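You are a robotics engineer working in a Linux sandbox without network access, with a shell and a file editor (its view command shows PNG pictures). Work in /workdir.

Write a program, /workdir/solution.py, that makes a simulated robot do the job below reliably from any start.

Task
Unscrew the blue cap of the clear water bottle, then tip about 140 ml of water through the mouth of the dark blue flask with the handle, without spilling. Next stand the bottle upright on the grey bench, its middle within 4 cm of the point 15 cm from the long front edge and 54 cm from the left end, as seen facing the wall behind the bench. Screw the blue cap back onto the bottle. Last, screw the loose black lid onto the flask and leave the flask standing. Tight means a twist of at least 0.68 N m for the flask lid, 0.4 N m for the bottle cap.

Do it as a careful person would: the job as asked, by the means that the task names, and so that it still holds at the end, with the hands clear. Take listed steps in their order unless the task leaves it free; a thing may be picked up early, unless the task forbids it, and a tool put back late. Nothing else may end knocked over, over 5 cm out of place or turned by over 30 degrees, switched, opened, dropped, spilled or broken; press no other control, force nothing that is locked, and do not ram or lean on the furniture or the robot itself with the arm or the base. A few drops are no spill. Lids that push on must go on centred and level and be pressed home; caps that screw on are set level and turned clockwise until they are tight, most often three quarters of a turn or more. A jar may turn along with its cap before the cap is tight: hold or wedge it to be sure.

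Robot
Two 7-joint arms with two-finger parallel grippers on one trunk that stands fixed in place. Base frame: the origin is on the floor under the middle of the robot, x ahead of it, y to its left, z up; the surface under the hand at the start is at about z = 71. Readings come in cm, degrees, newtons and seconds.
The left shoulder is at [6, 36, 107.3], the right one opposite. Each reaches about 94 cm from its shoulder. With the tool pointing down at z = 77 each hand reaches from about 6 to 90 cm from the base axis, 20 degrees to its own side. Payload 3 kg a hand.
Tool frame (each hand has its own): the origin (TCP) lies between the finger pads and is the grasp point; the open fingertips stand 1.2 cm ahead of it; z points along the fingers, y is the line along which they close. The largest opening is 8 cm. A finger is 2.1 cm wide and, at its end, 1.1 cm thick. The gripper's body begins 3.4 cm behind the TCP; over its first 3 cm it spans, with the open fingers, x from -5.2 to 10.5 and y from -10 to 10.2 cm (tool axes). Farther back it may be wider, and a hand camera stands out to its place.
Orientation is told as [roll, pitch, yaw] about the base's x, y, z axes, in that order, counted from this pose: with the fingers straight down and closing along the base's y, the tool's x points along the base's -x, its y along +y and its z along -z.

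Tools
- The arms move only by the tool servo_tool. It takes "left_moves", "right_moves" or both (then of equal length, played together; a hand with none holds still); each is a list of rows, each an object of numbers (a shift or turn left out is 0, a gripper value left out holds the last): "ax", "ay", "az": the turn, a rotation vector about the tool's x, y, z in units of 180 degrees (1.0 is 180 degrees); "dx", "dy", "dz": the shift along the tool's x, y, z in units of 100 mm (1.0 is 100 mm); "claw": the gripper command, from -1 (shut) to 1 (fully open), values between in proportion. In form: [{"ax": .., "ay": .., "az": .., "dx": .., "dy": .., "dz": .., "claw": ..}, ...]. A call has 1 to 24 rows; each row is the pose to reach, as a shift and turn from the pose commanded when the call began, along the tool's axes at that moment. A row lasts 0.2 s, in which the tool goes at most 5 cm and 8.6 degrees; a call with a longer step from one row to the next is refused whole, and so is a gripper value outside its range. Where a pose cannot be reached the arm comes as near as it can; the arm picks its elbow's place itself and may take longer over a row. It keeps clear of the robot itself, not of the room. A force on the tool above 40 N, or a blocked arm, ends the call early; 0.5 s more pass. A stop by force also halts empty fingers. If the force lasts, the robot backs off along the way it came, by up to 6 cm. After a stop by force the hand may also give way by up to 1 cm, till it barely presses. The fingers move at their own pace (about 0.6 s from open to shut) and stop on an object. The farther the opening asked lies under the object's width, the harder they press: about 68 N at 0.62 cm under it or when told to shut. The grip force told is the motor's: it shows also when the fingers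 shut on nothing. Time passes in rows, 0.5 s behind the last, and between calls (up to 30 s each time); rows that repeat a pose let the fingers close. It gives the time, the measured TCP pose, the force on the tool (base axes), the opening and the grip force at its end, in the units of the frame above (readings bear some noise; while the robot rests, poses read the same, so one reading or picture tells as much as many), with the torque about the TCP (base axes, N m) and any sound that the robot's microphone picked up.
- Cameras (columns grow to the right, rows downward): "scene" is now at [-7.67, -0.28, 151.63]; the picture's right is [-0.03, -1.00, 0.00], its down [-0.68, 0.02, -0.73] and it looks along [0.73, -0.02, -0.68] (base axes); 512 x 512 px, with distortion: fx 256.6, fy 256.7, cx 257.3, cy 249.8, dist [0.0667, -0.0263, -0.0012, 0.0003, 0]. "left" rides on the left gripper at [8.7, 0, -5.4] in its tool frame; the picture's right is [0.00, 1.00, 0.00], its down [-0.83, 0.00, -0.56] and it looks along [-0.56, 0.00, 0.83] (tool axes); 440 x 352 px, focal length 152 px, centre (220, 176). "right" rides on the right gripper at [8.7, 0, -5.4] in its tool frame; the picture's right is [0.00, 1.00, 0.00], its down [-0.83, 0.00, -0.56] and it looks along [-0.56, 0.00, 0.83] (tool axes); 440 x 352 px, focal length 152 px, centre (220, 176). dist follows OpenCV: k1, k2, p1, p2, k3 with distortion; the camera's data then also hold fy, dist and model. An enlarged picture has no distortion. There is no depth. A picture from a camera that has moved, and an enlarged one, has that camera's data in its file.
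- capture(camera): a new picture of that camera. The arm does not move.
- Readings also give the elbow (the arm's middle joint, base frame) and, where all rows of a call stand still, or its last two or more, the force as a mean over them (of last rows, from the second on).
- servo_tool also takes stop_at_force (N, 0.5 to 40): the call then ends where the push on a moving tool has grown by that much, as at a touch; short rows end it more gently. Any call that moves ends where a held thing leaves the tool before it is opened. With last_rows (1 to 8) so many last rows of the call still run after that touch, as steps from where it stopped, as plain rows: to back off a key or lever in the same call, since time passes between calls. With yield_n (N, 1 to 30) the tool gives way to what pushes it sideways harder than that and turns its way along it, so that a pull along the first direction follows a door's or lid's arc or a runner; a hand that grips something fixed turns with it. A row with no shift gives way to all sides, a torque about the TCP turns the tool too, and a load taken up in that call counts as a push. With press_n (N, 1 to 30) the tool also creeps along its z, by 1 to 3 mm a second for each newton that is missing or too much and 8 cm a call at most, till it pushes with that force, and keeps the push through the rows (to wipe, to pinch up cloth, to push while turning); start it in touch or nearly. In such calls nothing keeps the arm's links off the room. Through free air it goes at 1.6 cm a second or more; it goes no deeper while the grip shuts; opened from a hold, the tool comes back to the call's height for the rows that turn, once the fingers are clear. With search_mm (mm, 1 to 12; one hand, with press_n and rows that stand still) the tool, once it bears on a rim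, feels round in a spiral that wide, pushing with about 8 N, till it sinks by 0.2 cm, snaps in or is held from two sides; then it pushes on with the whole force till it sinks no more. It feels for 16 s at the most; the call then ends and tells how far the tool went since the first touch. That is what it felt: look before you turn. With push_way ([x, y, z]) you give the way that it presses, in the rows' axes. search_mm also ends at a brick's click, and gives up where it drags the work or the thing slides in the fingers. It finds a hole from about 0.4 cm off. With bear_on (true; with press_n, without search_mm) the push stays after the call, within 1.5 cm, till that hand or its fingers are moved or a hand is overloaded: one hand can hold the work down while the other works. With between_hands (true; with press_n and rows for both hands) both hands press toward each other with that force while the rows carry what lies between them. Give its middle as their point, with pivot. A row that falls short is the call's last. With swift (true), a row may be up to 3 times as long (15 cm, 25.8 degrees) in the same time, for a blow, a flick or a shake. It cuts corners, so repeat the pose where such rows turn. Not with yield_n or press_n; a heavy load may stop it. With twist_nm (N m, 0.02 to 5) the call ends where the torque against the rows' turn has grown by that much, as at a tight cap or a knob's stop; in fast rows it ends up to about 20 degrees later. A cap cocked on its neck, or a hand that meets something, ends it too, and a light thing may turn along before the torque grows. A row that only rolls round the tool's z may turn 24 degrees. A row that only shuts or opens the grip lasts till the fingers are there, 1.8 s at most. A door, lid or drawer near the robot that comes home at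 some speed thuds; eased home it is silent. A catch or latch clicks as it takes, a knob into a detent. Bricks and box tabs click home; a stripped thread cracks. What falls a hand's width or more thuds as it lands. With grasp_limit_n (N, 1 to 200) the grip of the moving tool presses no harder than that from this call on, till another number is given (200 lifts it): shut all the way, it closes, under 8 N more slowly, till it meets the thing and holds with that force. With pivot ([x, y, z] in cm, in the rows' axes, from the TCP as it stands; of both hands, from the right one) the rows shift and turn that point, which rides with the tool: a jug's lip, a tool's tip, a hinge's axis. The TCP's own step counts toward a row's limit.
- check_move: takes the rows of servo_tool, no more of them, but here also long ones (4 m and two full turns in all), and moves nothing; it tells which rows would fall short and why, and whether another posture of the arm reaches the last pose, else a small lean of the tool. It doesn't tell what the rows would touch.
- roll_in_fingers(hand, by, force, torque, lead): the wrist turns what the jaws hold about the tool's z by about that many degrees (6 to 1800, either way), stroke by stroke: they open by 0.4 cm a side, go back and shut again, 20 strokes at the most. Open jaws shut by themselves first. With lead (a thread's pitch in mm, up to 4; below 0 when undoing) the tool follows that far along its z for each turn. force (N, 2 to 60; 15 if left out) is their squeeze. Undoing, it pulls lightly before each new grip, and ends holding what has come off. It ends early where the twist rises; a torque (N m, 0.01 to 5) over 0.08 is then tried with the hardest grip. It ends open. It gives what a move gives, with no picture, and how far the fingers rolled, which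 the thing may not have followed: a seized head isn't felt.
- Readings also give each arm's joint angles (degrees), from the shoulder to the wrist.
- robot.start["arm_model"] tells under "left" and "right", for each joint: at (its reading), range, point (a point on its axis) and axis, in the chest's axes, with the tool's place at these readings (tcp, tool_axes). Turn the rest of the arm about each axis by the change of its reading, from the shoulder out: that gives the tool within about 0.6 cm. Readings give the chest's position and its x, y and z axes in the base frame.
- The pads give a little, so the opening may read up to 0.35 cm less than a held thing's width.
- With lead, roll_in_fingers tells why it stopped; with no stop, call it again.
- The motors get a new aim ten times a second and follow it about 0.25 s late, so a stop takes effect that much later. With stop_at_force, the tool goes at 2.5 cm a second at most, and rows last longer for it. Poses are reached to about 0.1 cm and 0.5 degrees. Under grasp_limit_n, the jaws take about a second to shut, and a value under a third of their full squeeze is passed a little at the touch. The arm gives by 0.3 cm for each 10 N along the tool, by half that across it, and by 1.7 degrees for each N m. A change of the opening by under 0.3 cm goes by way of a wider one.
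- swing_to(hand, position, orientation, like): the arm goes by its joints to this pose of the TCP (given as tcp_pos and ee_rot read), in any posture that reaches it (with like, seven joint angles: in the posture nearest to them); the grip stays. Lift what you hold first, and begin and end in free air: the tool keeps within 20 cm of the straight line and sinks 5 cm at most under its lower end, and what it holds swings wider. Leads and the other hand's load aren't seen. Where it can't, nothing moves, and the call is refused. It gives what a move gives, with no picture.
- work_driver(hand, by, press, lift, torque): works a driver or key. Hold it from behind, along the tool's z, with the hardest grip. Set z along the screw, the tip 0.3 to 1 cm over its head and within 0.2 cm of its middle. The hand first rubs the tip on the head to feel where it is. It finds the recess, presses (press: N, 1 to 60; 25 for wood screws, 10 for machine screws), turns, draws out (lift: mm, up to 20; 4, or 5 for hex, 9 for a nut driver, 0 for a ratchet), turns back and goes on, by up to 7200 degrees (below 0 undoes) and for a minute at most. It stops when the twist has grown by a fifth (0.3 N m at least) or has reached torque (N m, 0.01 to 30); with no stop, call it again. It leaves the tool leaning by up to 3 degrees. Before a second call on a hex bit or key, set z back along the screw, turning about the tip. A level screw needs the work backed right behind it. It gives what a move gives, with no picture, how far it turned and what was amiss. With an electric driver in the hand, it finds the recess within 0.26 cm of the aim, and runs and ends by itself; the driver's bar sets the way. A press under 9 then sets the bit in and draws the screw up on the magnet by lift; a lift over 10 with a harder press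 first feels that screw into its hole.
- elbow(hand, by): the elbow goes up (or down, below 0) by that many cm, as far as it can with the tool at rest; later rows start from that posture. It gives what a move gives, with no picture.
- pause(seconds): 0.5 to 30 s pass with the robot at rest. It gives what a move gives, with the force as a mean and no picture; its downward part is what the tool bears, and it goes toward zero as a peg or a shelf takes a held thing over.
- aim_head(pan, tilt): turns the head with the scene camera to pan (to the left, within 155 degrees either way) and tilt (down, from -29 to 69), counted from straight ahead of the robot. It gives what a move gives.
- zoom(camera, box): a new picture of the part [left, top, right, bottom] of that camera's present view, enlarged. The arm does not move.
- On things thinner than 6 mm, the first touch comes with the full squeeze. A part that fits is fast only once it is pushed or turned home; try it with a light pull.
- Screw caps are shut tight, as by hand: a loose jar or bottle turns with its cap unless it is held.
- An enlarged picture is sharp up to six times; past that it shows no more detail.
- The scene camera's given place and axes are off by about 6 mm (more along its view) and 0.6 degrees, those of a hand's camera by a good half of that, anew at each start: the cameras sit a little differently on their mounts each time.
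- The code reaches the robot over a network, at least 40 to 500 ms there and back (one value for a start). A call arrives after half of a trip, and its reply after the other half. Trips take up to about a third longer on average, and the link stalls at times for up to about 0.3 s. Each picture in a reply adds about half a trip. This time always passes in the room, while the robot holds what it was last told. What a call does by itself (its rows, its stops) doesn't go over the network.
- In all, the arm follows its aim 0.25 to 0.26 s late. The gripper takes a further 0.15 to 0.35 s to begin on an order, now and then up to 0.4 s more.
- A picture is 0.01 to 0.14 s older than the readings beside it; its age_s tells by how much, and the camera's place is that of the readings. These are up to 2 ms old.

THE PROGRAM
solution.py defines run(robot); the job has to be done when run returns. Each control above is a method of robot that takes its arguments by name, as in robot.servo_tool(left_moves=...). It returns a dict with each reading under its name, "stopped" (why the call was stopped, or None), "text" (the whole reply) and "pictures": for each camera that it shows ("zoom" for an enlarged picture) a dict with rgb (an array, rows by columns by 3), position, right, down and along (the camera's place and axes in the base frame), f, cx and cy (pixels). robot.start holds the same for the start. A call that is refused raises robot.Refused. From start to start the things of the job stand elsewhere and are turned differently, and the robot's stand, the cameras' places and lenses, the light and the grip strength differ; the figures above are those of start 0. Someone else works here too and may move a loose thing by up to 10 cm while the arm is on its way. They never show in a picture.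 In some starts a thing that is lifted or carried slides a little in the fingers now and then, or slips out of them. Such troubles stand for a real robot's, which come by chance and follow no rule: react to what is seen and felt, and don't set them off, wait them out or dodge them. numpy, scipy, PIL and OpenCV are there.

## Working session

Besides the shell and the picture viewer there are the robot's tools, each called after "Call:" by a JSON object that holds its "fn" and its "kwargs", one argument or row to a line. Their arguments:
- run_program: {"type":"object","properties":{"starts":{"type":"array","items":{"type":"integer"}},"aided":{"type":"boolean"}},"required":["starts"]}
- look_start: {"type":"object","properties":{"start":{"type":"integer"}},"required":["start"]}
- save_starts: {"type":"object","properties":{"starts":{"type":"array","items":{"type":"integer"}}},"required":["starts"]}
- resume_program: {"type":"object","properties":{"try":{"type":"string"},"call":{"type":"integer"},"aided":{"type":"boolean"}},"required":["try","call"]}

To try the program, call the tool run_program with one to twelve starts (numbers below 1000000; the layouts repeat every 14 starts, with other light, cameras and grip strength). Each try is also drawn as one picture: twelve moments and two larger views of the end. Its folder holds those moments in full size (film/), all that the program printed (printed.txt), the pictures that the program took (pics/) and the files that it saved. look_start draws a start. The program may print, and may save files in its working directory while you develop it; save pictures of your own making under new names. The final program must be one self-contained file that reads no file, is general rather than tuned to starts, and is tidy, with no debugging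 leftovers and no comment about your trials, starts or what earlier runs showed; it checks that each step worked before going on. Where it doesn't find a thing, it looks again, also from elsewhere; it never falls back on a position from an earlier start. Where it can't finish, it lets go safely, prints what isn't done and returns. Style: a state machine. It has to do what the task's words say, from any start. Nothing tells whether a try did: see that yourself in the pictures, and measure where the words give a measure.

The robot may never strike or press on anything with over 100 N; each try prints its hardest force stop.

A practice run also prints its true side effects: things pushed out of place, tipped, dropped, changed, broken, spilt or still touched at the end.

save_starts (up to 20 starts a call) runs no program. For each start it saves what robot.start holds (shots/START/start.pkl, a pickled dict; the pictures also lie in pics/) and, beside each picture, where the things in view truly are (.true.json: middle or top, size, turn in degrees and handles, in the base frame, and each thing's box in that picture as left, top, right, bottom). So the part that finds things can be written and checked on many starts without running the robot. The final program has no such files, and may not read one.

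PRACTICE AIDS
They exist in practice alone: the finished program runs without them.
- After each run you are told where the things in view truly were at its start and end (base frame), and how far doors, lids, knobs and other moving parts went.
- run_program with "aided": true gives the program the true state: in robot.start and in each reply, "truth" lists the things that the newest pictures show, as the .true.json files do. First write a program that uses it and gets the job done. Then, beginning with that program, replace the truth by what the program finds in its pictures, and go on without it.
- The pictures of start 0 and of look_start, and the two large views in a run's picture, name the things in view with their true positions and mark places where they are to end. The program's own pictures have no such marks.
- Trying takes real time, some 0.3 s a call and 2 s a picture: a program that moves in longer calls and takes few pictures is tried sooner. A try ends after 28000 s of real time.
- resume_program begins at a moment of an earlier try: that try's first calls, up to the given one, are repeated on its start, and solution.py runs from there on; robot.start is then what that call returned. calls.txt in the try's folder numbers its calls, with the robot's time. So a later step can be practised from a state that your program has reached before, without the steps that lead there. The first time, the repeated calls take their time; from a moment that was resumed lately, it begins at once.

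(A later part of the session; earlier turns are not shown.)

```bash
cd /workdir; ls dev; wc -l dev/p*.py; cat dev/build.sh; cat dev/mall.sh
```

```text
build.sh
core0.py
dbg.py
e1.py
e2.py
e3.py
e4.py
ed.py
g1.py
g2.py
h1.py
h2.py
h3.py
h4.py
inj.py
k1.py
k2.py
k3.py
k4.py
kin.py
lg.sh
mall.sh
mock0.py
mock1.py
p0_head.py
p0_head_v2.txt
p0_head_v3.txt
p0_head_v4.txt
p1_vision.py
p1_vision_v3.txt
p1_vision_v4.txt
p2_hand.py
p2_hand_v3.txt
p2_hand_v4.txt
p3_job.py
p3_job_v1.txt
p3_job_v2.txt
p3_job_v3.txt
p3_job_v4.txt
pf.py
plan1.py
plan2.py
plan3.py
ps.py
set9.pkl
set9.py
sh.py
sweep.py
t1.py
t2.py
t3.py
t4.py
t5.py
t6.py
t7.py
t9.py
t9a.py
t9b.py
t9c.py
t9d.py
t9e.py
x1.py
x2.py
x3.py
x4.py
x5.py
x6.py
x7.py
x8.py
xcore.py
  150 dev/p0_head.py
  231 dev/p1_vision.py
  160 dev/p2_hand.py
  938 dev/p3_job.py
   32 dev/pf.py
    3 dev/plan1.py
    3 dev/plan2.py
    2 dev/plan3.py
   22 dev/ps.py
 1541 total
#!/bin/bash
cd /workdir/dev; cat p0_head.py p1_vision.py p2_hand.py p3_job.py "$@" > ../solution.py; python3 -m py_compile ../solution.py; rm -rf ../__pycache__
#!/bin/bash
cd /workdir/dev; for i in 0 1 2 3 4 5 6 7 8 9 10 11 12 13; do python3 mock1.py $i > /tmp/m$i.txt 2>&1 & done; wait; for i in 0 1 2 3 4 5 6 7 8 9 10 11 12 13; do grep -v "^Poured\|All steps" /tmp/m$i.txt | cut -c1-250 | tr '\n' ' '; echo; done
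```

```bash
cd /workdir; cat dev/p0_head.py dev/p2_hand.py
```

```text
"""Open a water bottle, pour from it into a flask, and close both again.

The left hand holds the bottle and the flask from the side. The right hand works the cap and the
lid from above, and its camera does the fine measuring. Lengths are in cm, angles in degrees.
"""
from collections import Counter, namedtuple
from contextlib import suppress
from itertools import product

import cv2
import numpy as np
from scipy.optimize import least_squares
from scipy.spatial.transform import Rotation

POUR_ML = 140.0
GOAL_FROM_FRONT, GOAL_FROM_LEFT = 15.0, 54.0
BENCH = 71.0

UP = np.array([0.0, 0.0, 1.0])
DOWN = np.diag([-1.0, 1.0, -1.0])           # the tool's axes with the fingers straight down
SHOULDER = np.array([6.0, -36.0, 107.3])    # of the right arm
LEANS = (0, 20, 32, 40, 48)                 # of the right hand; the more it leans, the farther it reaches
BENCH_LEANS = LEANS[:3]                     # at these its camera stays clear of the bench


# ---------------------------------------------------------------- geometry

def unit(v):
    v = np.asarray(v, float)
    return v / np.linalg.norm(v, axis=-1, keepdims=True)


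def rot(axis, degrees):
    return Rotation.from_rotvec(unit(axis) * np.radians(degrees)).as_matrix()


def heading(degrees):
    a = np.radians(degrees)
    return np.stack([np.cos(a), np.sin(a), np.zeros_like(a)], axis=-1)


def bearing(v):
    return float(np.degrees(np.arctan2(v[1], v[0])))


def wrap(degrees, middle=0.0):
    return (degrees - middle + 180.0) % 360.0 - 180.0 + middle


def apart(a, b):
    """The distance of two points as seen from above."""
    return float(np.hypot(a[0] - b[0], a[1] - b[1]))


def at_height(p, z):
    return np.array([p[0], p[1], z])


def from_above(yaw, lean=0.0):
    """Tool axes with the fingers down, leaning toward yaw; the camera looks that way."""
    return rot(UP, yaw) @ rot([0, 1, 0], -lean) @ DOWN


def from_side(yaw, roll=0.0):
    """Tool axes with the fingers level and pointing to yaw; unrolled, the camera is on top."""
    return rot(heading(yaw), roll) @ np.column_stack([UP, heading(yaw - 90), heading(yaw)])


def yaw_of(R):
    """The yaw of a tool that comes from above."""
    return bearing(R[:, 1]) - 90.0


def at_ease(p, lean=0):
    """The right hand's axes at p with its wrist in the middle of its range."""
    return from_above(bearing(p - SHOULDER) + (0 if lean else 90), lean)


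def lowest(R):
    """The least height of the TCP at which the fingertips stay clear of the bench."""
    return BENCH + 0.25 + 1.2 * abs(R[2, 2]) + 1.05 * abs(R[2, 0])


def swivel(p, R):
    """How far the right hand is turned from looking away from its shoulder."""
    return wrap(yaw_of(R) - bearing(p - SHOULDER), 45.0)


def in_reach(p, R):
    """Whether the right arm is long enough for this pose."""
    to_wrist = p - 20.7 * R[:, 2] - SHOULDER
    along = to_wrist @ R[:, 2]
    return np.hypot(along, np.linalg.norm(to_wrist - along * R[:, 2]) - 8.8) < 70.3


def drawn_in(p, R):
    """The point p, drawn toward the right shoulder as far as the arm needs."""
    while not in_reach(p, R) and apart(p, SHOULDER) > 40:
        p = p - 0.5 * heading(bearing(p - SHOULDER))
    return p


def stroke(p, lean):
    """The least and the greatest yaw of the right hand, leaning so, as it turns a thing at p."""
    away = bearing(p - SHOULDER)
    if lean == 0:
        return (away - 90, away + 180) if in_reach(p + UP, from_above(away)) else (away, away)
    half = max([0] + [y for y in range(0, 71, 5) if in_reach(p + UP, from_above(away + y, lean))])
    return max(away - half, lean - 50.0), away + half      # any lower, and the wrist nears the left arm


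def least_lean(p):
    """The least lean that leaves the right hand a long stroke at p."""
    return max(LEANS, key=lambda lean: min(np.ptp(stroke(p, lean)), 90))


def can_turn(p):
    return np.ptp(stroke(p, least_lean(p))) >= 70


# The open hand as balls (x, y, z, radius) in its tool frame.
HAND_BALLS = np.array([(0, y, 0.2, 1.1) for y in (-4.5, 4.5)] + [(0, y, -2.3, 1.3) for y in (-5.3, 5.3)]
                      + [(0, y, z, 3.0) for y in (-7.9, -4, 0, 4, 7.9) for z in (-6.2, -8.5)]
                      + [(8.9, 0, -6, 2.0), (5.5, 0, -8, 1.3), (0, 0, -14, 6.0), (0, 0, -20, 6.0)])


def hand_balls(p, R):
    """The middles and radii of the balls of a hand; one from above is the right one, with its forearm."""
    middles, radii = p + HAND_BALLS[:, :3] @ R.T, HAND_BALLS[:, 3]
    if R[2, 2] > -0.5:
        return middles, radii
    wrist = p - 20.7 * R[:, 2]
    wrist = wrist + 8.8 * unit(np.cross(R[:, 2], np.cross(SHOULDER - wrist, R[:, 2])))
    return np.vstack([middles, wrist, wrist + 10 * unit(SHOULDER + 20 * UP - wrist)]), np.r_[radii, 9.0, 9.0]


def clearance(p, R, posts):
    """The least gap between the open hand and upright posts, each given as (top, radius)."""
    middles, radii = hand_balls(p, R)
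    tops, widths = map(np.array, zip(*posts))
    offsets = middles[:, None] - tops
    beside = np.maximum(np.linalg.norm(offsets[..., :2], axis=2) - widths, 0)
    return float(np.min(np.hypot(beside, np.maximum(offsets[..., 2], 0)) - radii[:, None]))


def eased(steps):
    """Shares of a way that is this many full steps long, with a gentle start and end."""
    count = np.arange(int(steps) + 3)
    sizes = np.minimum(np.minimum(count + 1, len(count) - count), 3)
    return np.cumsum(sizes) / sizes.sum()


# ---------------------------------------------------------------- moving

class Setback(Exception):
    """A step did not work out, and is to be tried anew."""


class Stuck(Exception):
    """The job can't go on."""


class Rig:
    """The robot, with its latest readings and its cameras."""

    def __init__(self, robot):
        self.robot, self.now = robot, robot.start
        self.lenses = dict(robot.start['pictures'])
        self.mounts = {camera: np.zeros(6) for camera in self.lenses}
        self.bumps = 0
        self.hands = {side: Hand(self, side) for side in ('left', 'right')}

    def call(self, control, **arguments):
        reply = getattr(self.robot, control)(**arguments)
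        if 'left_tcp_pos' in reply:
            self.now = reply
        if any(words in (reply['stopped'] or '') for words in ('passed its limit', 'blocked')):
            self.bumps += 1
            if self.bumps > 2:
                raise Stuck('an arm keeps running into something')
        return reply

    def aim_head(self, pan, tilt):
        self.call('aim_head', pan=pan, tilt=tilt)
        self.lenses['scene'] = self.call('capture', camera='scene')['pictures']['scene']

    def look(self, camera, point, radius):
        """An enlarged view of a ball of this radius round the point."""
        lens = self.lenses[camera]
        position, axes = camera_of(lens) if camera == 'scene' else self.hands[camera].camera()
        d = (point - position) @ axes
        depth = max(d[2], 1.0)
        size = np.array(lens['rgb'].shape[1::-1], float)
        half = size * np.clip(lens['f'] * radius * np.linalg.norm(d) / depth ** 2 / size[1], 1 / 12, 1 / 2)
        middle = np.clip(np.array([lens['cx'], lens['cy']]) + lens['f'] * d[:2] / depth, half, size - half)
        reply = self.call('zoom', camera=camera, box=[int(v) for v in np.r_[middle - half, middle + half]])
        return View(reply['pictures']['zoom'], self.mounts[camera])


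class Hand:
    """One arm, moved to poses (TCP, tool axes) in the base frame."""

    def __init__(self, rig, side):
        self.rig, self.side = rig, side
        (p, R), (position, axes) = self.pose(), camera_of(rig.lenses[side])
        self.camera_in_tool = R.T @ (position - p), R.T @ axes
        self.aimed = None       # where the latest rows ended, if nothing cut them short

    def read(self, name):
        return self.rig.now[f'{self.side}_{name}']

    def pose(self):
        turn = Rotation.from_euler('xyz', self.read('ee_rot'), degrees=True).as_matrix()
        return np.array(self.read('tcp_pos')), turn @ DOWN

    def commanded(self):
        """The pose that the rows count from; the arm misses it a little at each move."""
        p, R = self.pose()
        if self.aimed is not None and np.linalg.norm(self.aimed - p) < 0.3:
            p = p + 0.7 * (self.aimed - p)
        return p, R

    def camera(self):
        p, R = self.pose()
        return p + R @ self.camera_in_tool[0], R @ self.camera_in_tool[1]

    def holds(self, least, most):
        return least < self.read('finger_gap') < most and self.read('grip_force') > 5

    def weight(self):
        """What the hand bore, in N, over the standing rows of the latest call."""
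        return -self.read('mean force')[2]

    def play(self, poses, gap=None, **options):
        """Goes through the poses; tells whether the stop that the options ask for came first."""
        p0, R0 = self.commanded()
        self.aimed = None
        for part in np.array_split(np.arange(len(poses)), -(-len(poses) // 24)):
            rows = []
            for p, R in (poses[i] for i in part):
                values = np.r_[R0.T @ (p - p0) / 10, Rotation.from_matrix(R0.T @ R).as_rotvec() / np.pi]
                rows.append(dict(zip(('dx', 'dy', 'dz', 'ax', 'ay', 'az'), map(float, values))))
                if gap is not None:
                    rows[-1]['claw'] = gap / 4 - 1
            stopped = self.rig.call('servo_tool', **{f'{self.side}_moves': rows}, **options)['stopped']
            if stopped and not {'stop_at_force', 'twist_nm', 'search_mm'} & set(options):
                raise Setback(stopped)
            if stopped:
                return True
            p0, R0 = poses[part[-1]]
        if 'press_n' not in options:
            self.aimed = p0
        return False

    def move(self, p=None, R=None, step=4.5, **options):
        """Goes straight to a pose; the right hand turns the way that its wrist allows."""
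        p0, R0 = self.commanded()
        p, R = p0 if p is None else p, R0 if R is None else R
        spin = 0.0
        if self.side == 'right':
            spin = swivel(p, R) - swivel(p0, R0) + wrap(bearing(p - SHOULDER) - bearing(p0 - SHOULDER))
        rest = Rotation.from_matrix(rot(UP, -spin) @ R @ R0.T).as_rotvec()
        steps = max(np.linalg.norm(p - p0) / step, (abs(spin) + np.degrees(np.linalg.norm(rest))) / 8)
        stopped = self.play([(p0 + (p - p0) * s, rot(UP, spin * s) @ Rotation.from_rotvec(rest * s).as_matrix() @ R0)
                             for s in eased(steps)], **options)
        if not stopped and np.linalg.norm(self.pose()[0] - p) > max(0.8, step / 2):
            raise Setback(f'the {self.side} hand fell short of its aim')
        return stopped

    def shift(self, by, **options):
        return self.move(self.commanded()[0] + by, **options)

    def rise(self, height):
        p, R = self.pose()
        if p[2] < height - 0.5:
            self.move(drawn_in(at_height(p, height), R) if self.side == 'right' else at_height(p, height))

    def raise_elbow(self):
        """With the upper arm leaning back, an elbow left aside would wind the shoulder to its end."""
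        _, lean, aside = self.read('joint angles')[:3]
        if lean < 0 and abs(aside) > 25:
            if abs(aside) > 90:
                self.move(SHOULDER + [42.0, 4.0, 7.0], DOWN)
            self.rig.call('elbow', hand=self.side, by=30)

    def travel(self, p, R, height):
        """Goes to a pose over the things on the bench, at this height or more."""
        self.rise(height)
        if self.side == 'right':
            self.raise_elbow()
        if p[2] < height - 0.5:
            above = at_height(p, height)
            self.move(drawn_in(above, R) if self.side == 'right' else above, R)
        self.move(p, R)

    def turn(self, centre, degrees, rise=0.0, pace=8.0, **options):
        """Turns about the upright line through centre, counter-clockwise as seen from above."""
        p0, R0 = self.commanded()
        only_rolls = R0[2, 2] < -np.cos(np.radians(1.3)) and apart(p0, centre) < 0.3
        count = int(abs(degrees) / (pace if only_rolls else 8.0)) + 1
        turns = [(rot(UP, degrees * s), rise * s) for s in np.arange(1, count + 1) / count]
        return self.play([(centre + T @ (p0 - centre) + h * UP, T @ R0) for T, h in turns], **options)

    def open(self, gap=8.0):
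        self.play([self.commanded()], gap=gap)

    def shut(self, force):
        """Shuts the fingers; whether they hold anything is for holds() to tell."""
        with suppress(Setback):
            self.play([self.commanded()], gap=0.0, grasp_limit_n=force)
```

```bash
cd /workdir; sed -n 1,470p dev/p3_job.py
```

```text
# ---------------------------------------------------------------- the job

STANDING = {RIM: BENCH + 17.0, LID: BENCH, CAPPED: BENCH + 23.35, RING: BENCH + 21.5, CAP: BENCH + 1.35}
NAMES = {RIM: 'flask', LID: 'lid', CAPPED: 'bottle', RING: 'open bottle', CAP: 'cap'}
RIGHT_OVERHEAD, LEFT_OVERHEAD = BENCH + 28.5, BENCH + 37.0      # the hands pass over everything here
LOOKOUTS = [{'left': (52, 54, 116), 'right': (48, -32, 114)},
            {'left': (42, 36, 120), 'right': (58, -14, 118)},
            {'left': (60, 68, 112), 'right': (38, -42, 112)}]
LEFT_ASIDE = np.array([54.0, 46.0, LEFT_OVERHEAD])

BOTTLE_YAW, POUR_YAW, FLASK_YAW = -70.0, -55.0, -65.0           # the ways that the left fingers point
BOTTLE_GRIP_HEIGHT, FLASK_GRIP_HEIGHT, BOTTLE_LIFT = 10.0, 12.5, 3.0
BODY_WIDTH = (5.3, 7.0)                                         # the fingers' gap on the bottle or the flask
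GENTLE_GRIP, FULL_GRIP = 12.0, 200.0
RING_TO_MOUTH, NECK_RADIUS, PITCH, HOVER = 1.5, 1.3, 0.3, 2.4
NEWTONS_PER_ML, ML_PER_DEGREE = 0.00981, 22.0
# At each tilt of the bottle, how far its lip stays before and above the middle of the flask's mouth.
LIP_TILT = (0.0, 30.0, 55.0, 70.0, 80.0, 87.0, 95.0, 110.0)
LIP_BACK = (15.0, 10.0, 4.5, 0.8, 0.4, 0.3, 0.3, 0.3)
LIP_HEIGHT = (9.0, 8.5, 6.5, 4.2, 2.8, 1.9, 1.6, 1.6)

# A thing that screws on: its shape alone and in place, and the shape of its seat; its height over the
# seat when set on and when tight; the TCP's height over it; the fingers' gap when they hold it, when
# they hold it by its round wall alone, and when they are clear of it; the twist to be reached.
Closure = namedtuple('Closure', 'alone placed seat set_on tight grip width wall opening twist')
BOTTLE_CAP = Closure(CAP, CAPPED, RING, 2.15, 1.85, -0.15, (2.7, 3.6), (2.7, 3.6), 4.6, 0.58)
FLASK_LID = Closure(LID, LID, RIM, 0.45, 0.1, 1.9, (6.4, 7.4), (6.4, 6.95), 8.0, 0.95)

# Turning either over in two quarter turns: the height of the gripped point at first, in between and
# at last; the hand's lean after each turn; how far the TCP stays behind that point.
TIPPING = {BOTTLE_CAP: ((0.7, 1.65, 0.9), (33.0, 33.0), 0.0), FLASK_LID: ((2.1, 3.5, 1.6), (40.0, 33.0), 0.8)}
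TIPPING_LEAN = -52.0        # before each turn

OPEN, POUR, STAND, RECAP, CLOSE = STEPS = (
    'unscrew the cap', 'pour the water', 'stand the bottle at its place', 'screw the cap back on',
    'screw the lid onto the flask')


class Job:
    """The state machine: each state is a method that returns the next state, or None at the end."""

    def __init__(self, robot):
        self.rig = Rig(robot)
        self.left, self.right = self.rig.hands['left'], self.rig.hands['right']
        self.places = {}            # where each shape was last seen
        self.top = CAPPED           # the shape that the top of the bottle shows
        self.handle = None          # the bearing of the flask's handle
        self.bar = np.nan           # the yaw at which the fingers met the bar of the lid
        self.corner = None          # the bench's front left corner and the bearing of its depth
        self.goal = None            # where the bottle is to stand
        self.flask_spot = None      # where both hands can work on the flask
        self.lean = 0               # of the right hand against what it holds
        self.carried = None         # the cap or lid, while the right hand carries it
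        self.upturned = False       # whether that was picked up with its open side up
        self.in_right = None        # the held thing in the right tool frame: (place, axis)
        self.ring_in_left = None    # the ring of the held bottle in the left tool frame
        self.squeeze = 30.0         # on the soft bottle
        self.full_weight = None     # of the bottle before the pour
        self.last_tilt = None       # the farthest that the bottle has been tipped
        self.poured = None          # in ml, once the pour is over
        self.done = set()

    # ------------------------------------------------------------ finding things

    def see(self, shape, reach, camera='right', near=None, share=None):
        """Looks for a shape near where it was, and notes its place. Returns the view, or None."""
        near = self.places[shape] if near is None else near
        view = self.rig.look(camera, near, shape.circles[0][0] + reach)
        rough = camera != 'right' or reach > 5
        found = best_fit(view, shape, ([] if rough else [near]) + search(view, shape, near, reach),
                         share=share or (min(shape.share, 0.63) if rough else shape.share),
                         pinch=self.left.pose()[1][:, 1] if shape is RING else None)
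        if found is None or abs(found.place[2] - near[2]) > (3.0 if rough else 2.0 if shape is LID else 1.5):
            return None
        ray = found.place - view.position
        self.places[shape] = view.position + ray * (near[2] - view.position[2]) / ray[2] if rough else found.place
        return view

    def measure(self, shape):
        """A close look with the right camera, and a wider one if the thing isn't there: its place."""
        if not (self.see(shape, 2.5) or (self.see(shape, 13) and self.see(shape, 2.5))):
            self.locate(shape)
            raise Setback(f'the {NAMES[shape]} was not where it had been')
        return self.places[shape]

    def locate(self, shape):
        """Searches the bench for a standing shape, with each camera and from several places."""
        middle = np.array([62.0, 2.0, STANDING[shape]])
        if self.see(shape, 40, 'scene', middle):
            return
        for lookout in LOOKOUTS:
            self.go_to_lookout(lookout)
            if any(self.see(shape, 40, camera, middle) for camera in ('scene', 'right', 'left')):
                return
        raise Stuck(f'the {NAMES[shape]} is nowhere to be seen')

    def go_to_lookout(self, lookout):
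        """Takes the right hand up and aside, and the left one too if it isn't at work."""
        self.right.travel(np.array(lookout['right'], float), DOWN, RIGHT_OVERHEAD)
        if self.left.pose()[1][2, 2] < -0.9:
            self.left.travel(np.array(lookout['left'], float), DOWN, LEFT_OVERHEAD)

    def hover(self, p, R):
        """Takes the right hand over the things to p, or as near as it reaches."""
        self.right.travel(drawn_in(p, R), R, RIGHT_OVERHEAD)

    def watch(self, shape, yaw, height, short=2.0):
        """Takes the right hand to where its camera, looking toward yaw, sees the shape from above."""
        self.hover(self.places[shape] + height * UP - short * heading(yaw), from_above(yaw))
        return self.measure(shape)

    def find_handle(self, yaw):
        views = []
        for turn in (0, -70, 60, -135):
            mouth = self.watch(RIM, yaw + turn, 16)
            views.append(self.rig.look('right', mouth - 3 * UP, 10))
            self.handle = handle_bearing(views, mouth)
            if self.handle is not None:
                return
        raise Setback("the flask's handle was not seen")

    def find_fallen(self, closure):
        """Looks from all sides for the cap or lid that has left the hand: its place, or None."""
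        fell_at, seat = self.right.pose()[0], self.places[closure.seat]
        print(f'The {NAMES[closure.alone]} has left the hand.')
        self.free_right()
        self.places[closure.alone] = at_height(fell_at, STANDING[closure.alone])
        for turn in (90, 180, 0, -90):
            self.hover(at_height(fell_at, RIGHT_OVERHEAD + 3), from_above(bearing(fell_at - SHOULDER) + turn))
            if self.see(closure.alone, 14):
                return self.places[closure.alone]
            if apart(fell_at, seat) < 6 and self.see(closure.placed, 3, near=seat + closure.set_on * UP):
                self.hover(seat + 9 * UP, at_ease(seat, least_lean(seat + 2 * UP)))
                return self.places[closure.placed]
        return None

    def on_bench(self, from_front, from_left):
        corner, yaw = self.corner
        return corner + from_front * heading(yaw) - from_left * heading(yaw + 90)

    def bottle(self):
        """The top of the bottle, as it stands or would stand if it were set down."""
        return self.places[self.top] if self.ring_in_left is None else at_height(self.ring(), STANDING[self.top])

    def bottle_post(self):
        return at_height(self.bottle(), STANDING[CAPPED] + 0.5), 3.3

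    def lid_post(self):
        return at_height(self.places[LID], BENCH + 3.7), 3.6

    def posts(self, closure, *mouths):
        """All that is in the right hand's way to the cap or lid on the bench, with the flask at these places."""
        posts = [(middle + radius * UP, radius) for middle, radius in zip(*hand_balls(*self.left.pose()))]
        for mouth in mouths or [self.places[RIM]]:
            posts += [(mouth, 3.3), (mouth + 5.6 * heading(self.handle) - 1.0 * UP, 2.4)]
        return posts + [self.bottle_post()] + ([self.lid_post()] if closure is BOTTLE_CAP else [])

    # ------------------------------------------------------------ taking things and letting them go

    def reach_down(self, shape, R, grip, heights, force):
        """Takes a standing thing from above, with a look from each height on the way down."""
        place = self.places[shape]
        self.hover(place + (grip + heights[0]) * UP, R)
        for height in heights[1:] + (0.0,):
            if apart(self.measure(shape), place) > 2.5:
                raise Setback(f'the {NAMES[shape]} has been moved')
            place = self.places[shape]
            aim = at_height(place, max(place[2] + grip + height, lowest(R)))
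            if self.right.move(drawn_in(aim, R) if height else aim, R, step=2.0, stop_at_force=8):
                raise Setback(f'the fingers met something beside the {NAMES[shape]}')
        self.right.shut(force)

    def reach_in(self, shape, R, height, force):
        """Takes a standing thing from the side with the left hand, while the right camera watches."""
        place, way = self.places[shape], R[:, 2]
        self.left.travel(at_height(place - 6 * way, LEFT_OVERHEAD), R, LEFT_OVERHEAD)
        for back in (11.0, 5.5, 0.3):
            if apart(self.measure(shape), place) > (2.0 if back > 10 else 1.0):
                raise Setback(f'the {NAMES[shape]} has been moved')
            place = self.places[shape]
            aim = at_height(place - back * way, BENCH + height)
            if back > 10:
                self.left.move(aim, R)
            elif self.left.move(aim, R, step=2.0, stop_at_force=8):
                raise Setback(f'the fingers met something beside the {NAMES[shape]}')
        if apart(self.measure(shape), place) > 0.6:
            raise Setback(f'the {NAMES[shape]} has been moved')
        self.left.shut(force)
        if not self.left.holds(*BODY_WIDTH):
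            raise Setback(f'the left hand missed the {NAMES[shape]}')

    def free_right(self):
        """Opens the right hand and lifts it clear."""
        self.carried = None
        if self.right.read('finger_gap') < 7.7:
            self.right.open()
        self.right.rise(RIGHT_OVERHEAD)

    def open_left(self):
        self.places[self.top], self.ring_in_left = self.bottle(), None
        if self.left.read('finger_gap') < 7.7:
            self.left.open()

    def free_left(self):
        """Opens the left hand, draws it back and takes it aside, once the right one is out of its way."""
        self.open_left()
        p, R = self.left.pose()
        if R[2, 2] < -0.9 or np.linalg.norm(p - LEFT_ASIDE) < 2:
            return
        nearest = min(apart(q, p) for q in (self.bottle(), self.places[RIM]))
        if p[2] < BENCH + 20 and nearest < 9:
            self.left.shift((nearest - 10.5) * R[:, 2], step=2.5)
        if apart(self.right.pose()[0], self.left.pose()[0]) < 25:
            self.go_to_lookout(LOOKOUTS[0])
        self.left.travel(LEFT_ASIDE, R, LEFT_OVERHEAD)

    def note_held(self, place, axis=UP):
        p, R = self.right.pose()
        self.in_right = R.T @ (place - p) * [1, 0, 1], R.T @ axis

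    def held(self):
        """The place and the axis of the thing in the right hand."""
        p, R = self.right.pose()
        return p + R @ self.in_right[0], R @ self.in_right[1]

    def carries(self, closure):
        return self.carried is closure and self.right.holds(*closure.width)

    def check_held(self, closure):
        """Looks whether the cap or lid has slid or turned in the fingers, and notes it."""
        (place, axis), R = self.held(), self.right.pose()[1]
        view = self.rig.look('right', place, closure.alone.circles[0][0] + 1.8)
        guesses = [place + R @ slide for slide in ([0, 0, 0], [0, 0, 0.6], [0.6, 0, 0], [-0.6, 0, 0])]
        found = best_fit(view, closure.alone, guesses, share=0.5, axis=axis, hinge=R[:, 1])
        if found:
            turned = found.axis @ axis < np.cos(np.radians(10))
            if turned or np.linalg.norm(found.place - place) > 0.45:
                self.note_held(found.place, found.axis if turned else axis)

    def note_ring(self, ring):
        p, R = self.left.pose()
        self.ring_in_left = R.T @ (ring - p)

    def ring(self):
        p, R = self.left.pose()
        return p + R @ self.ring_in_left

    def check_ring(self, reach=4.0):
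        """Looks whether the open bottle has slid in the fingers; tells whether its ring was seen."""
        ring, R = self.ring(), self.left.pose()[1]
        view = self.rig.look('right', ring, reach + 1.8)
        guesses = [ring] + search(view, RING, ring, reach, R.T[[0, 2]], R[:, 0])
        found = best_fit(view, RING, guesses, axis=R[:, 0], pinch=R[:, 1])
        if found:
            self.note_ring(found.place)
        return found is not None

    def bottle_slid(self):
        """How far the bottle is from where the fingers took it."""
        return np.linalg.norm(self.ring_in_left - [STANDING[RING] - BENCH - BOTTLE_GRIP_HEIGHT, 0.0, 0.3])

    # ------------------------------------------------------------ the cap and the lid on the bench

    def seat_leans(self, closure):
        """The leans at which the right hand can bring the cap or lid from the bench to its seat."""
        seat = at_height(self.bottle_spot(), STANDING[RING]) if closure is BOTTLE_CAP else self.places[RIM]
        above = seat + (closure.set_on + closure.grip + HOVER) * UP
        return [lean for lean in BENCH_LEANS if in_reach(above, at_ease(above, lean))] or BENCH_LEANS[-1:]

    def bench_grip(self, closure, place, posts, leans=BENCH_LEANS, spare=0.0):
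        """The best way for the right hand to hold the cap or lid there on the bench: (axes, lean), or None."""
        grip, grips = at_height(place, STANDING[closure.alone] + closure.grip), []
        for lean in leans:
            for yaw in np.arange(*stroke(grip, lean), 10.0):
                R = from_above(yaw, lean)
                gap = clearance(at_height(grip, max(grip[2], lowest(R))), R, posts)
                on_bar = abs(wrap(2 * (yaw - self.bar))) < 90
                if gap > 0.8 + spare and in_reach(grip + spare * unit(grip - SHOULDER), R) and not on_bar:
                    effort = 0.1 * lean + 0.02 * abs(wrap(yaw - yaw_of(at_ease(grip, lean))))
                    grips.append((min(gap, 3.5) - effort, yaw, lean))
        if not grips:
            return None
        _, yaw, lean = max(grips)
        return from_above(yaw, lean), lean

    def watch_on_bench(self, closure):
        place = self.places[closure.alone]
        return self.watch(closure.alone, yaw_of(at_ease(place)), RIGHT_OVERHEAD - place[2])

    def pick_up(self, closure):
        """Measures the seat and takes the cap or lid off the bench; tells whether there was room for that."""
        self.free_right()
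        leans = self.seat_leans(closure)
        if STAND in self.done:
            seat = self.places[closure.seat]
            self.hover(seat + 9 * UP, at_ease(seat, leans[0]))
            self.measure(closure.seat)
        place, posts = self.watch_on_bench(closure), self.posts(closure)
        if closure is BOTTLE_CAP:
            self.upturned = hollow(self.rig.look('right', place, 3.0), place)
        else:
            self.upturned = place[2] > BENCH + 0.8      # its wall is then higher up
        grip = self.bench_grip(closure, place, posts, leans) or self.bench_grip(closure, place, posts)
        if grip is None:
            return False
        R, self.lean = grip
        self.right.open(min(closure.opening + 1.2, 8.0))
        self.reach_down(closure.alone, R, closure.grip, (12.0,) if self.upturned else (12.0, 4.5), 60.0)
        if not self.right.holds(*closure.wall):
            self.bar = yaw_of(R) if closure is FLASK_LID else self.bar
            raise Setback(f'the right hand did not get a good hold of the {NAMES[closure.alone]}')
        self.note_held(self.places[closure.alone])
        self.carried, self.bar = closure, np.nan
        return True

    def patches(self, closure):
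        """The patches of the bench for the cap or lid, those first that are near and in nobody's way."""
        here, pour_start = self.right.pose()[0], self.flask_spot + LIP_BACK[0] * heading(POUR_YAW + 90)
        shunned = [(p, 13.0) for p in (self.places[RIM], self.flask_spot, pour_start, self.goal, self.bottle())]
        if closure is BOTTLE_CAP:
            shunned.append((self.places[LID], 10.0))

        def cost(patch):
            return 0.05 * apart(patch, here) + sum(max(gap - apart(patch, p), 0.0) for p, gap in shunned)

        grid = [*product(range(12, 23, 2), range(60, 91, 2)), *product(range(10, 17, 2), range(92, 115, 2))]
        return sorted((at_height(self.on_bench(*p), STANDING[closure.alone]) for p in grid), key=cost)

    def free_patch(self, closure, patches):
        """The first patch where the cap or lid can be laid now and be picked up later: (place, the hand's axes)."""
        posts, later = self.posts(closure, self.places[RIM], self.flask_spot), self.seat_leans(closure)
        for patch in patches:
            grip = self.bench_grip(closure, patch, posts, [min(self.lean, BENCH_LEANS[-1])])
            if grip and self.bench_grip(closure, patch, posts, later, spare=0.45):
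                return patch, grip[0]
        raise Stuck(f'there is no room for the {NAMES[closure.alone]}')

    def put_down(self, closure, patches=None):
        """Lays the carried cap or lid on a free patch of the bench; tells whether it is then seen there."""
        place, R = self.free_patch(closure, patches or self.patches(closure))
        p = place - R @ self.in_right[0]
        p[2] = max(p[2] + 0.15, lowest(R))
        self.right.travel(p + 2.5 * UP, R, RIGHT_OVERHEAD)
        self.right.move(p, R, step=0.3, stop_at_force=4)
        self.right.open(closure.opening)
        self.carried, self.places[closure.alone] = None, place
        self.right.move(drawn_in(p + 10 * UP, R), R)
        return self.see(closure.alone, 2.5) is not None

    def turn_over(self, closure):
        """Lays the upturned cap or lid on a roomy patch and turns it over there; tells whether it got there."""
        posts, (heights, leans, behind) = self.posts(closure), TIPPING[closure]

        def leaning(place, lean):
            return from_above(bearing(place - SHOULDER) + 90, lean)

        def roomy(patch):
            grip = at_height(patch, BENCH + heights[0] + 0.6)
            axes = [leaning(grip, lean) for lean in (TIPPING_LEAN, *leans)]
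            return all(in_reach(grip, R) and clearance(grip, R, posts) > 0.8 for R in axes)

        if not (self.carries(closure) and self.put_down(closure, filter(roomy, self.patches(closure)))):
            return False
        middle = at_height(self.places[closure.alone], BENCH + heights[0])
        self.right.open()
        self.right.travel(middle + 8 * UP, at_ease(middle), RIGHT_OVERHEAD)
        for height, lean in zip(heights[1:], leans):
            R = leaning(middle, TIPPING_LEAN)
            grip = middle - behind * R[:, 2]
            self.right.move(grip + 6 * UP, R)
            self.right.move(at_height(grip, max(lowest(R), grip[2])), R, step=1.0, stop_at_force=4)
            self.right.shut(30.0)
            if not self.right.holds(*closure.width):
                break
            self.note_held(middle)
            middle, R = at_height(middle, BENCH + height), leaning(middle, lean)
            grip = middle - R @ self.in_right[0]
            self.right.shift(3 * UP)
            self.right.move(grip + 3 * UP, R)
            self.right.move(at_height(grip, max(lowest(R), grip[2] - 0.2)), R, step=0.3, stop_at_force=3)
            self.right.open()
            self.right.shift(5 * UP)
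        self.right.open()
        self.right.move(middle + 9 * UP, at_ease(middle))
        self.places[closure.alone] = at_height(middle, STANDING[closure.alone])
        return True

    # ------------------------------------------------------------ states: getting ready

    def survey(self):
        """Finds the things, and from the bench's corner the bottle's place."""
        self.go_to_lookout(LOOKOUTS[0])
        self.rig.aim_head(2, 45)
        for shape in (CAPPED, RIM, LID):
            self.locate(shape)
        inside = at_height(self.bottle(), BENCH)
        for lookout in LOOKOUTS:
            self.go_to_lookout(lookout)
            self.corner = bench_corner(self.rig.look('left', inside + [0, 36, 0], 30), inside)
            if self.corner:
                self.goal = self.on_bench(GOAL_FROM_FRONT, GOAL_FROM_LEFT)
                self.go_to_lookout(LOOKOUTS[0])
                return self.calibrate
        raise Stuck("the bench's corner is not to be seen")

    def calibrate(self):
        """Learns how the right camera sits on its mount, from four views of the flask's rim."""
        self.rig.mounts['right'] = np.zeros(6)
        away, views, places = bearing(self.places[RIM] - SHOULDER), [], []
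        for turn, lean, height, short in ((0, 0, 22, 8), (0, 20, 12, 6), (90, 0, 12, 3), (180, 0, 12, 3)):
            mouth = at_height(self.places[RIM], STANDING[RIM])
            self.hover(mouth + height * UP - short * heading(away), from_above(away + turn, lean))
            if not views:
                self.measure(RIM)
            views.append(self.see(RIM, 2.5))
            places.append(self.places[RIM])
            if views[-1] is None:
                raise Setback("the flask's rim was not seen well")
        mount, mouth, misfit = mount_error(views, places)
        if misfit > 4:
            raise Setback('the views of the flask disagree')
        self.rig.mounts['right'], self.places[RIM] = mount, mouth
        return self.move_flask

    def flask_grips(self, spot):
        """The ways to bring the flask to a spot, its handle away from the left hand: (merit, axes, turn)."""
        mouth, shares = self.places[RIM], np.linspace(0, 1, 7)
        away = bearing(mouth - SHOULDER)
        for lean, turn, aside in product((0, 15, 25, 35), range(-90, 181, 10), range(-30, 31, 10)):
            R, by = from_above(away + turn, lean), wrap(FLASK_YAW + aside - self.handle)
            off_handle = abs(wrap(2 * (away + turn + 90 - self.handle))) / 2
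            end = turn + by + wrap(away - bearing(spot - SHOULDER))
            low, high = (-80, 80) if lean else (-90, 180)
            if off_handle < 35 or not (low <= turn <= high and low <= end <= high):
                continue
            poses = [(mouth + (spot - mouth) * s - 0.9 * UP, rot(UP, by * s) @ R) for s in shares]
            if all(in_reach(*pose) for pose in poses):
                gap = min(clearance(*pose, [self.bottle_post()]) for pose in poses)
                if gap > 1:
                    effort = 0.5 * lean + 0.05 * abs(by) + 0.01 * abs(turn)
                    yield 10 * min(gap, 3) + 0.1 * min(off_handle, 60) - effort, R, by

    def flask_plan(self, spots):
        """The first of these spots that the flask can be brought to, and the best way there: (spot, axes, turn)."""
        mouth, shunned = self.places[RIM], [(self.places[LID], 7.5), (self.bottle(), 11.5)]
        if self.top is RING:
            shunned.append((self.places[CAP], 5.5))
        for spot in spots:
            spot = at_height(spot, mouth[2])
            if all(apart(p, q) > gap for p in np.linspace(mouth, spot, 7)[1:] for q, gap in shunned):
                best = max(self.flask_grips(spot), key=lambda grip: grip[0], default=None)
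                if best:
                    return spot, *best[1:]
        return None

    def carry_flask(self, spot, R, by):
        """Takes the flask by its rim and brings it, just clear of the bench, to the spot."""
        self.reach_down(RIM, R, -0.9, (10.0, 3.5), 40.0)
        if not self.right.holds(*BODY_WIDTH):
            raise Setback('the right hand missed the flask')
        self.note_held(self.places[RIM])
        self.right.shift(0.8 * UP, step=1.0)
        R = rot(UP, by) @ R
        try:
            self.right.move(spot - R @ self.in_right[0] + 0.8 * UP, R, step=2.0)
            self.right.shift(-1.5 * UP, step=0.3, stop_at_force=4)
        finally:
            self.places[RIM] = at_height(self.held()[0], STANDING[RIM])
```

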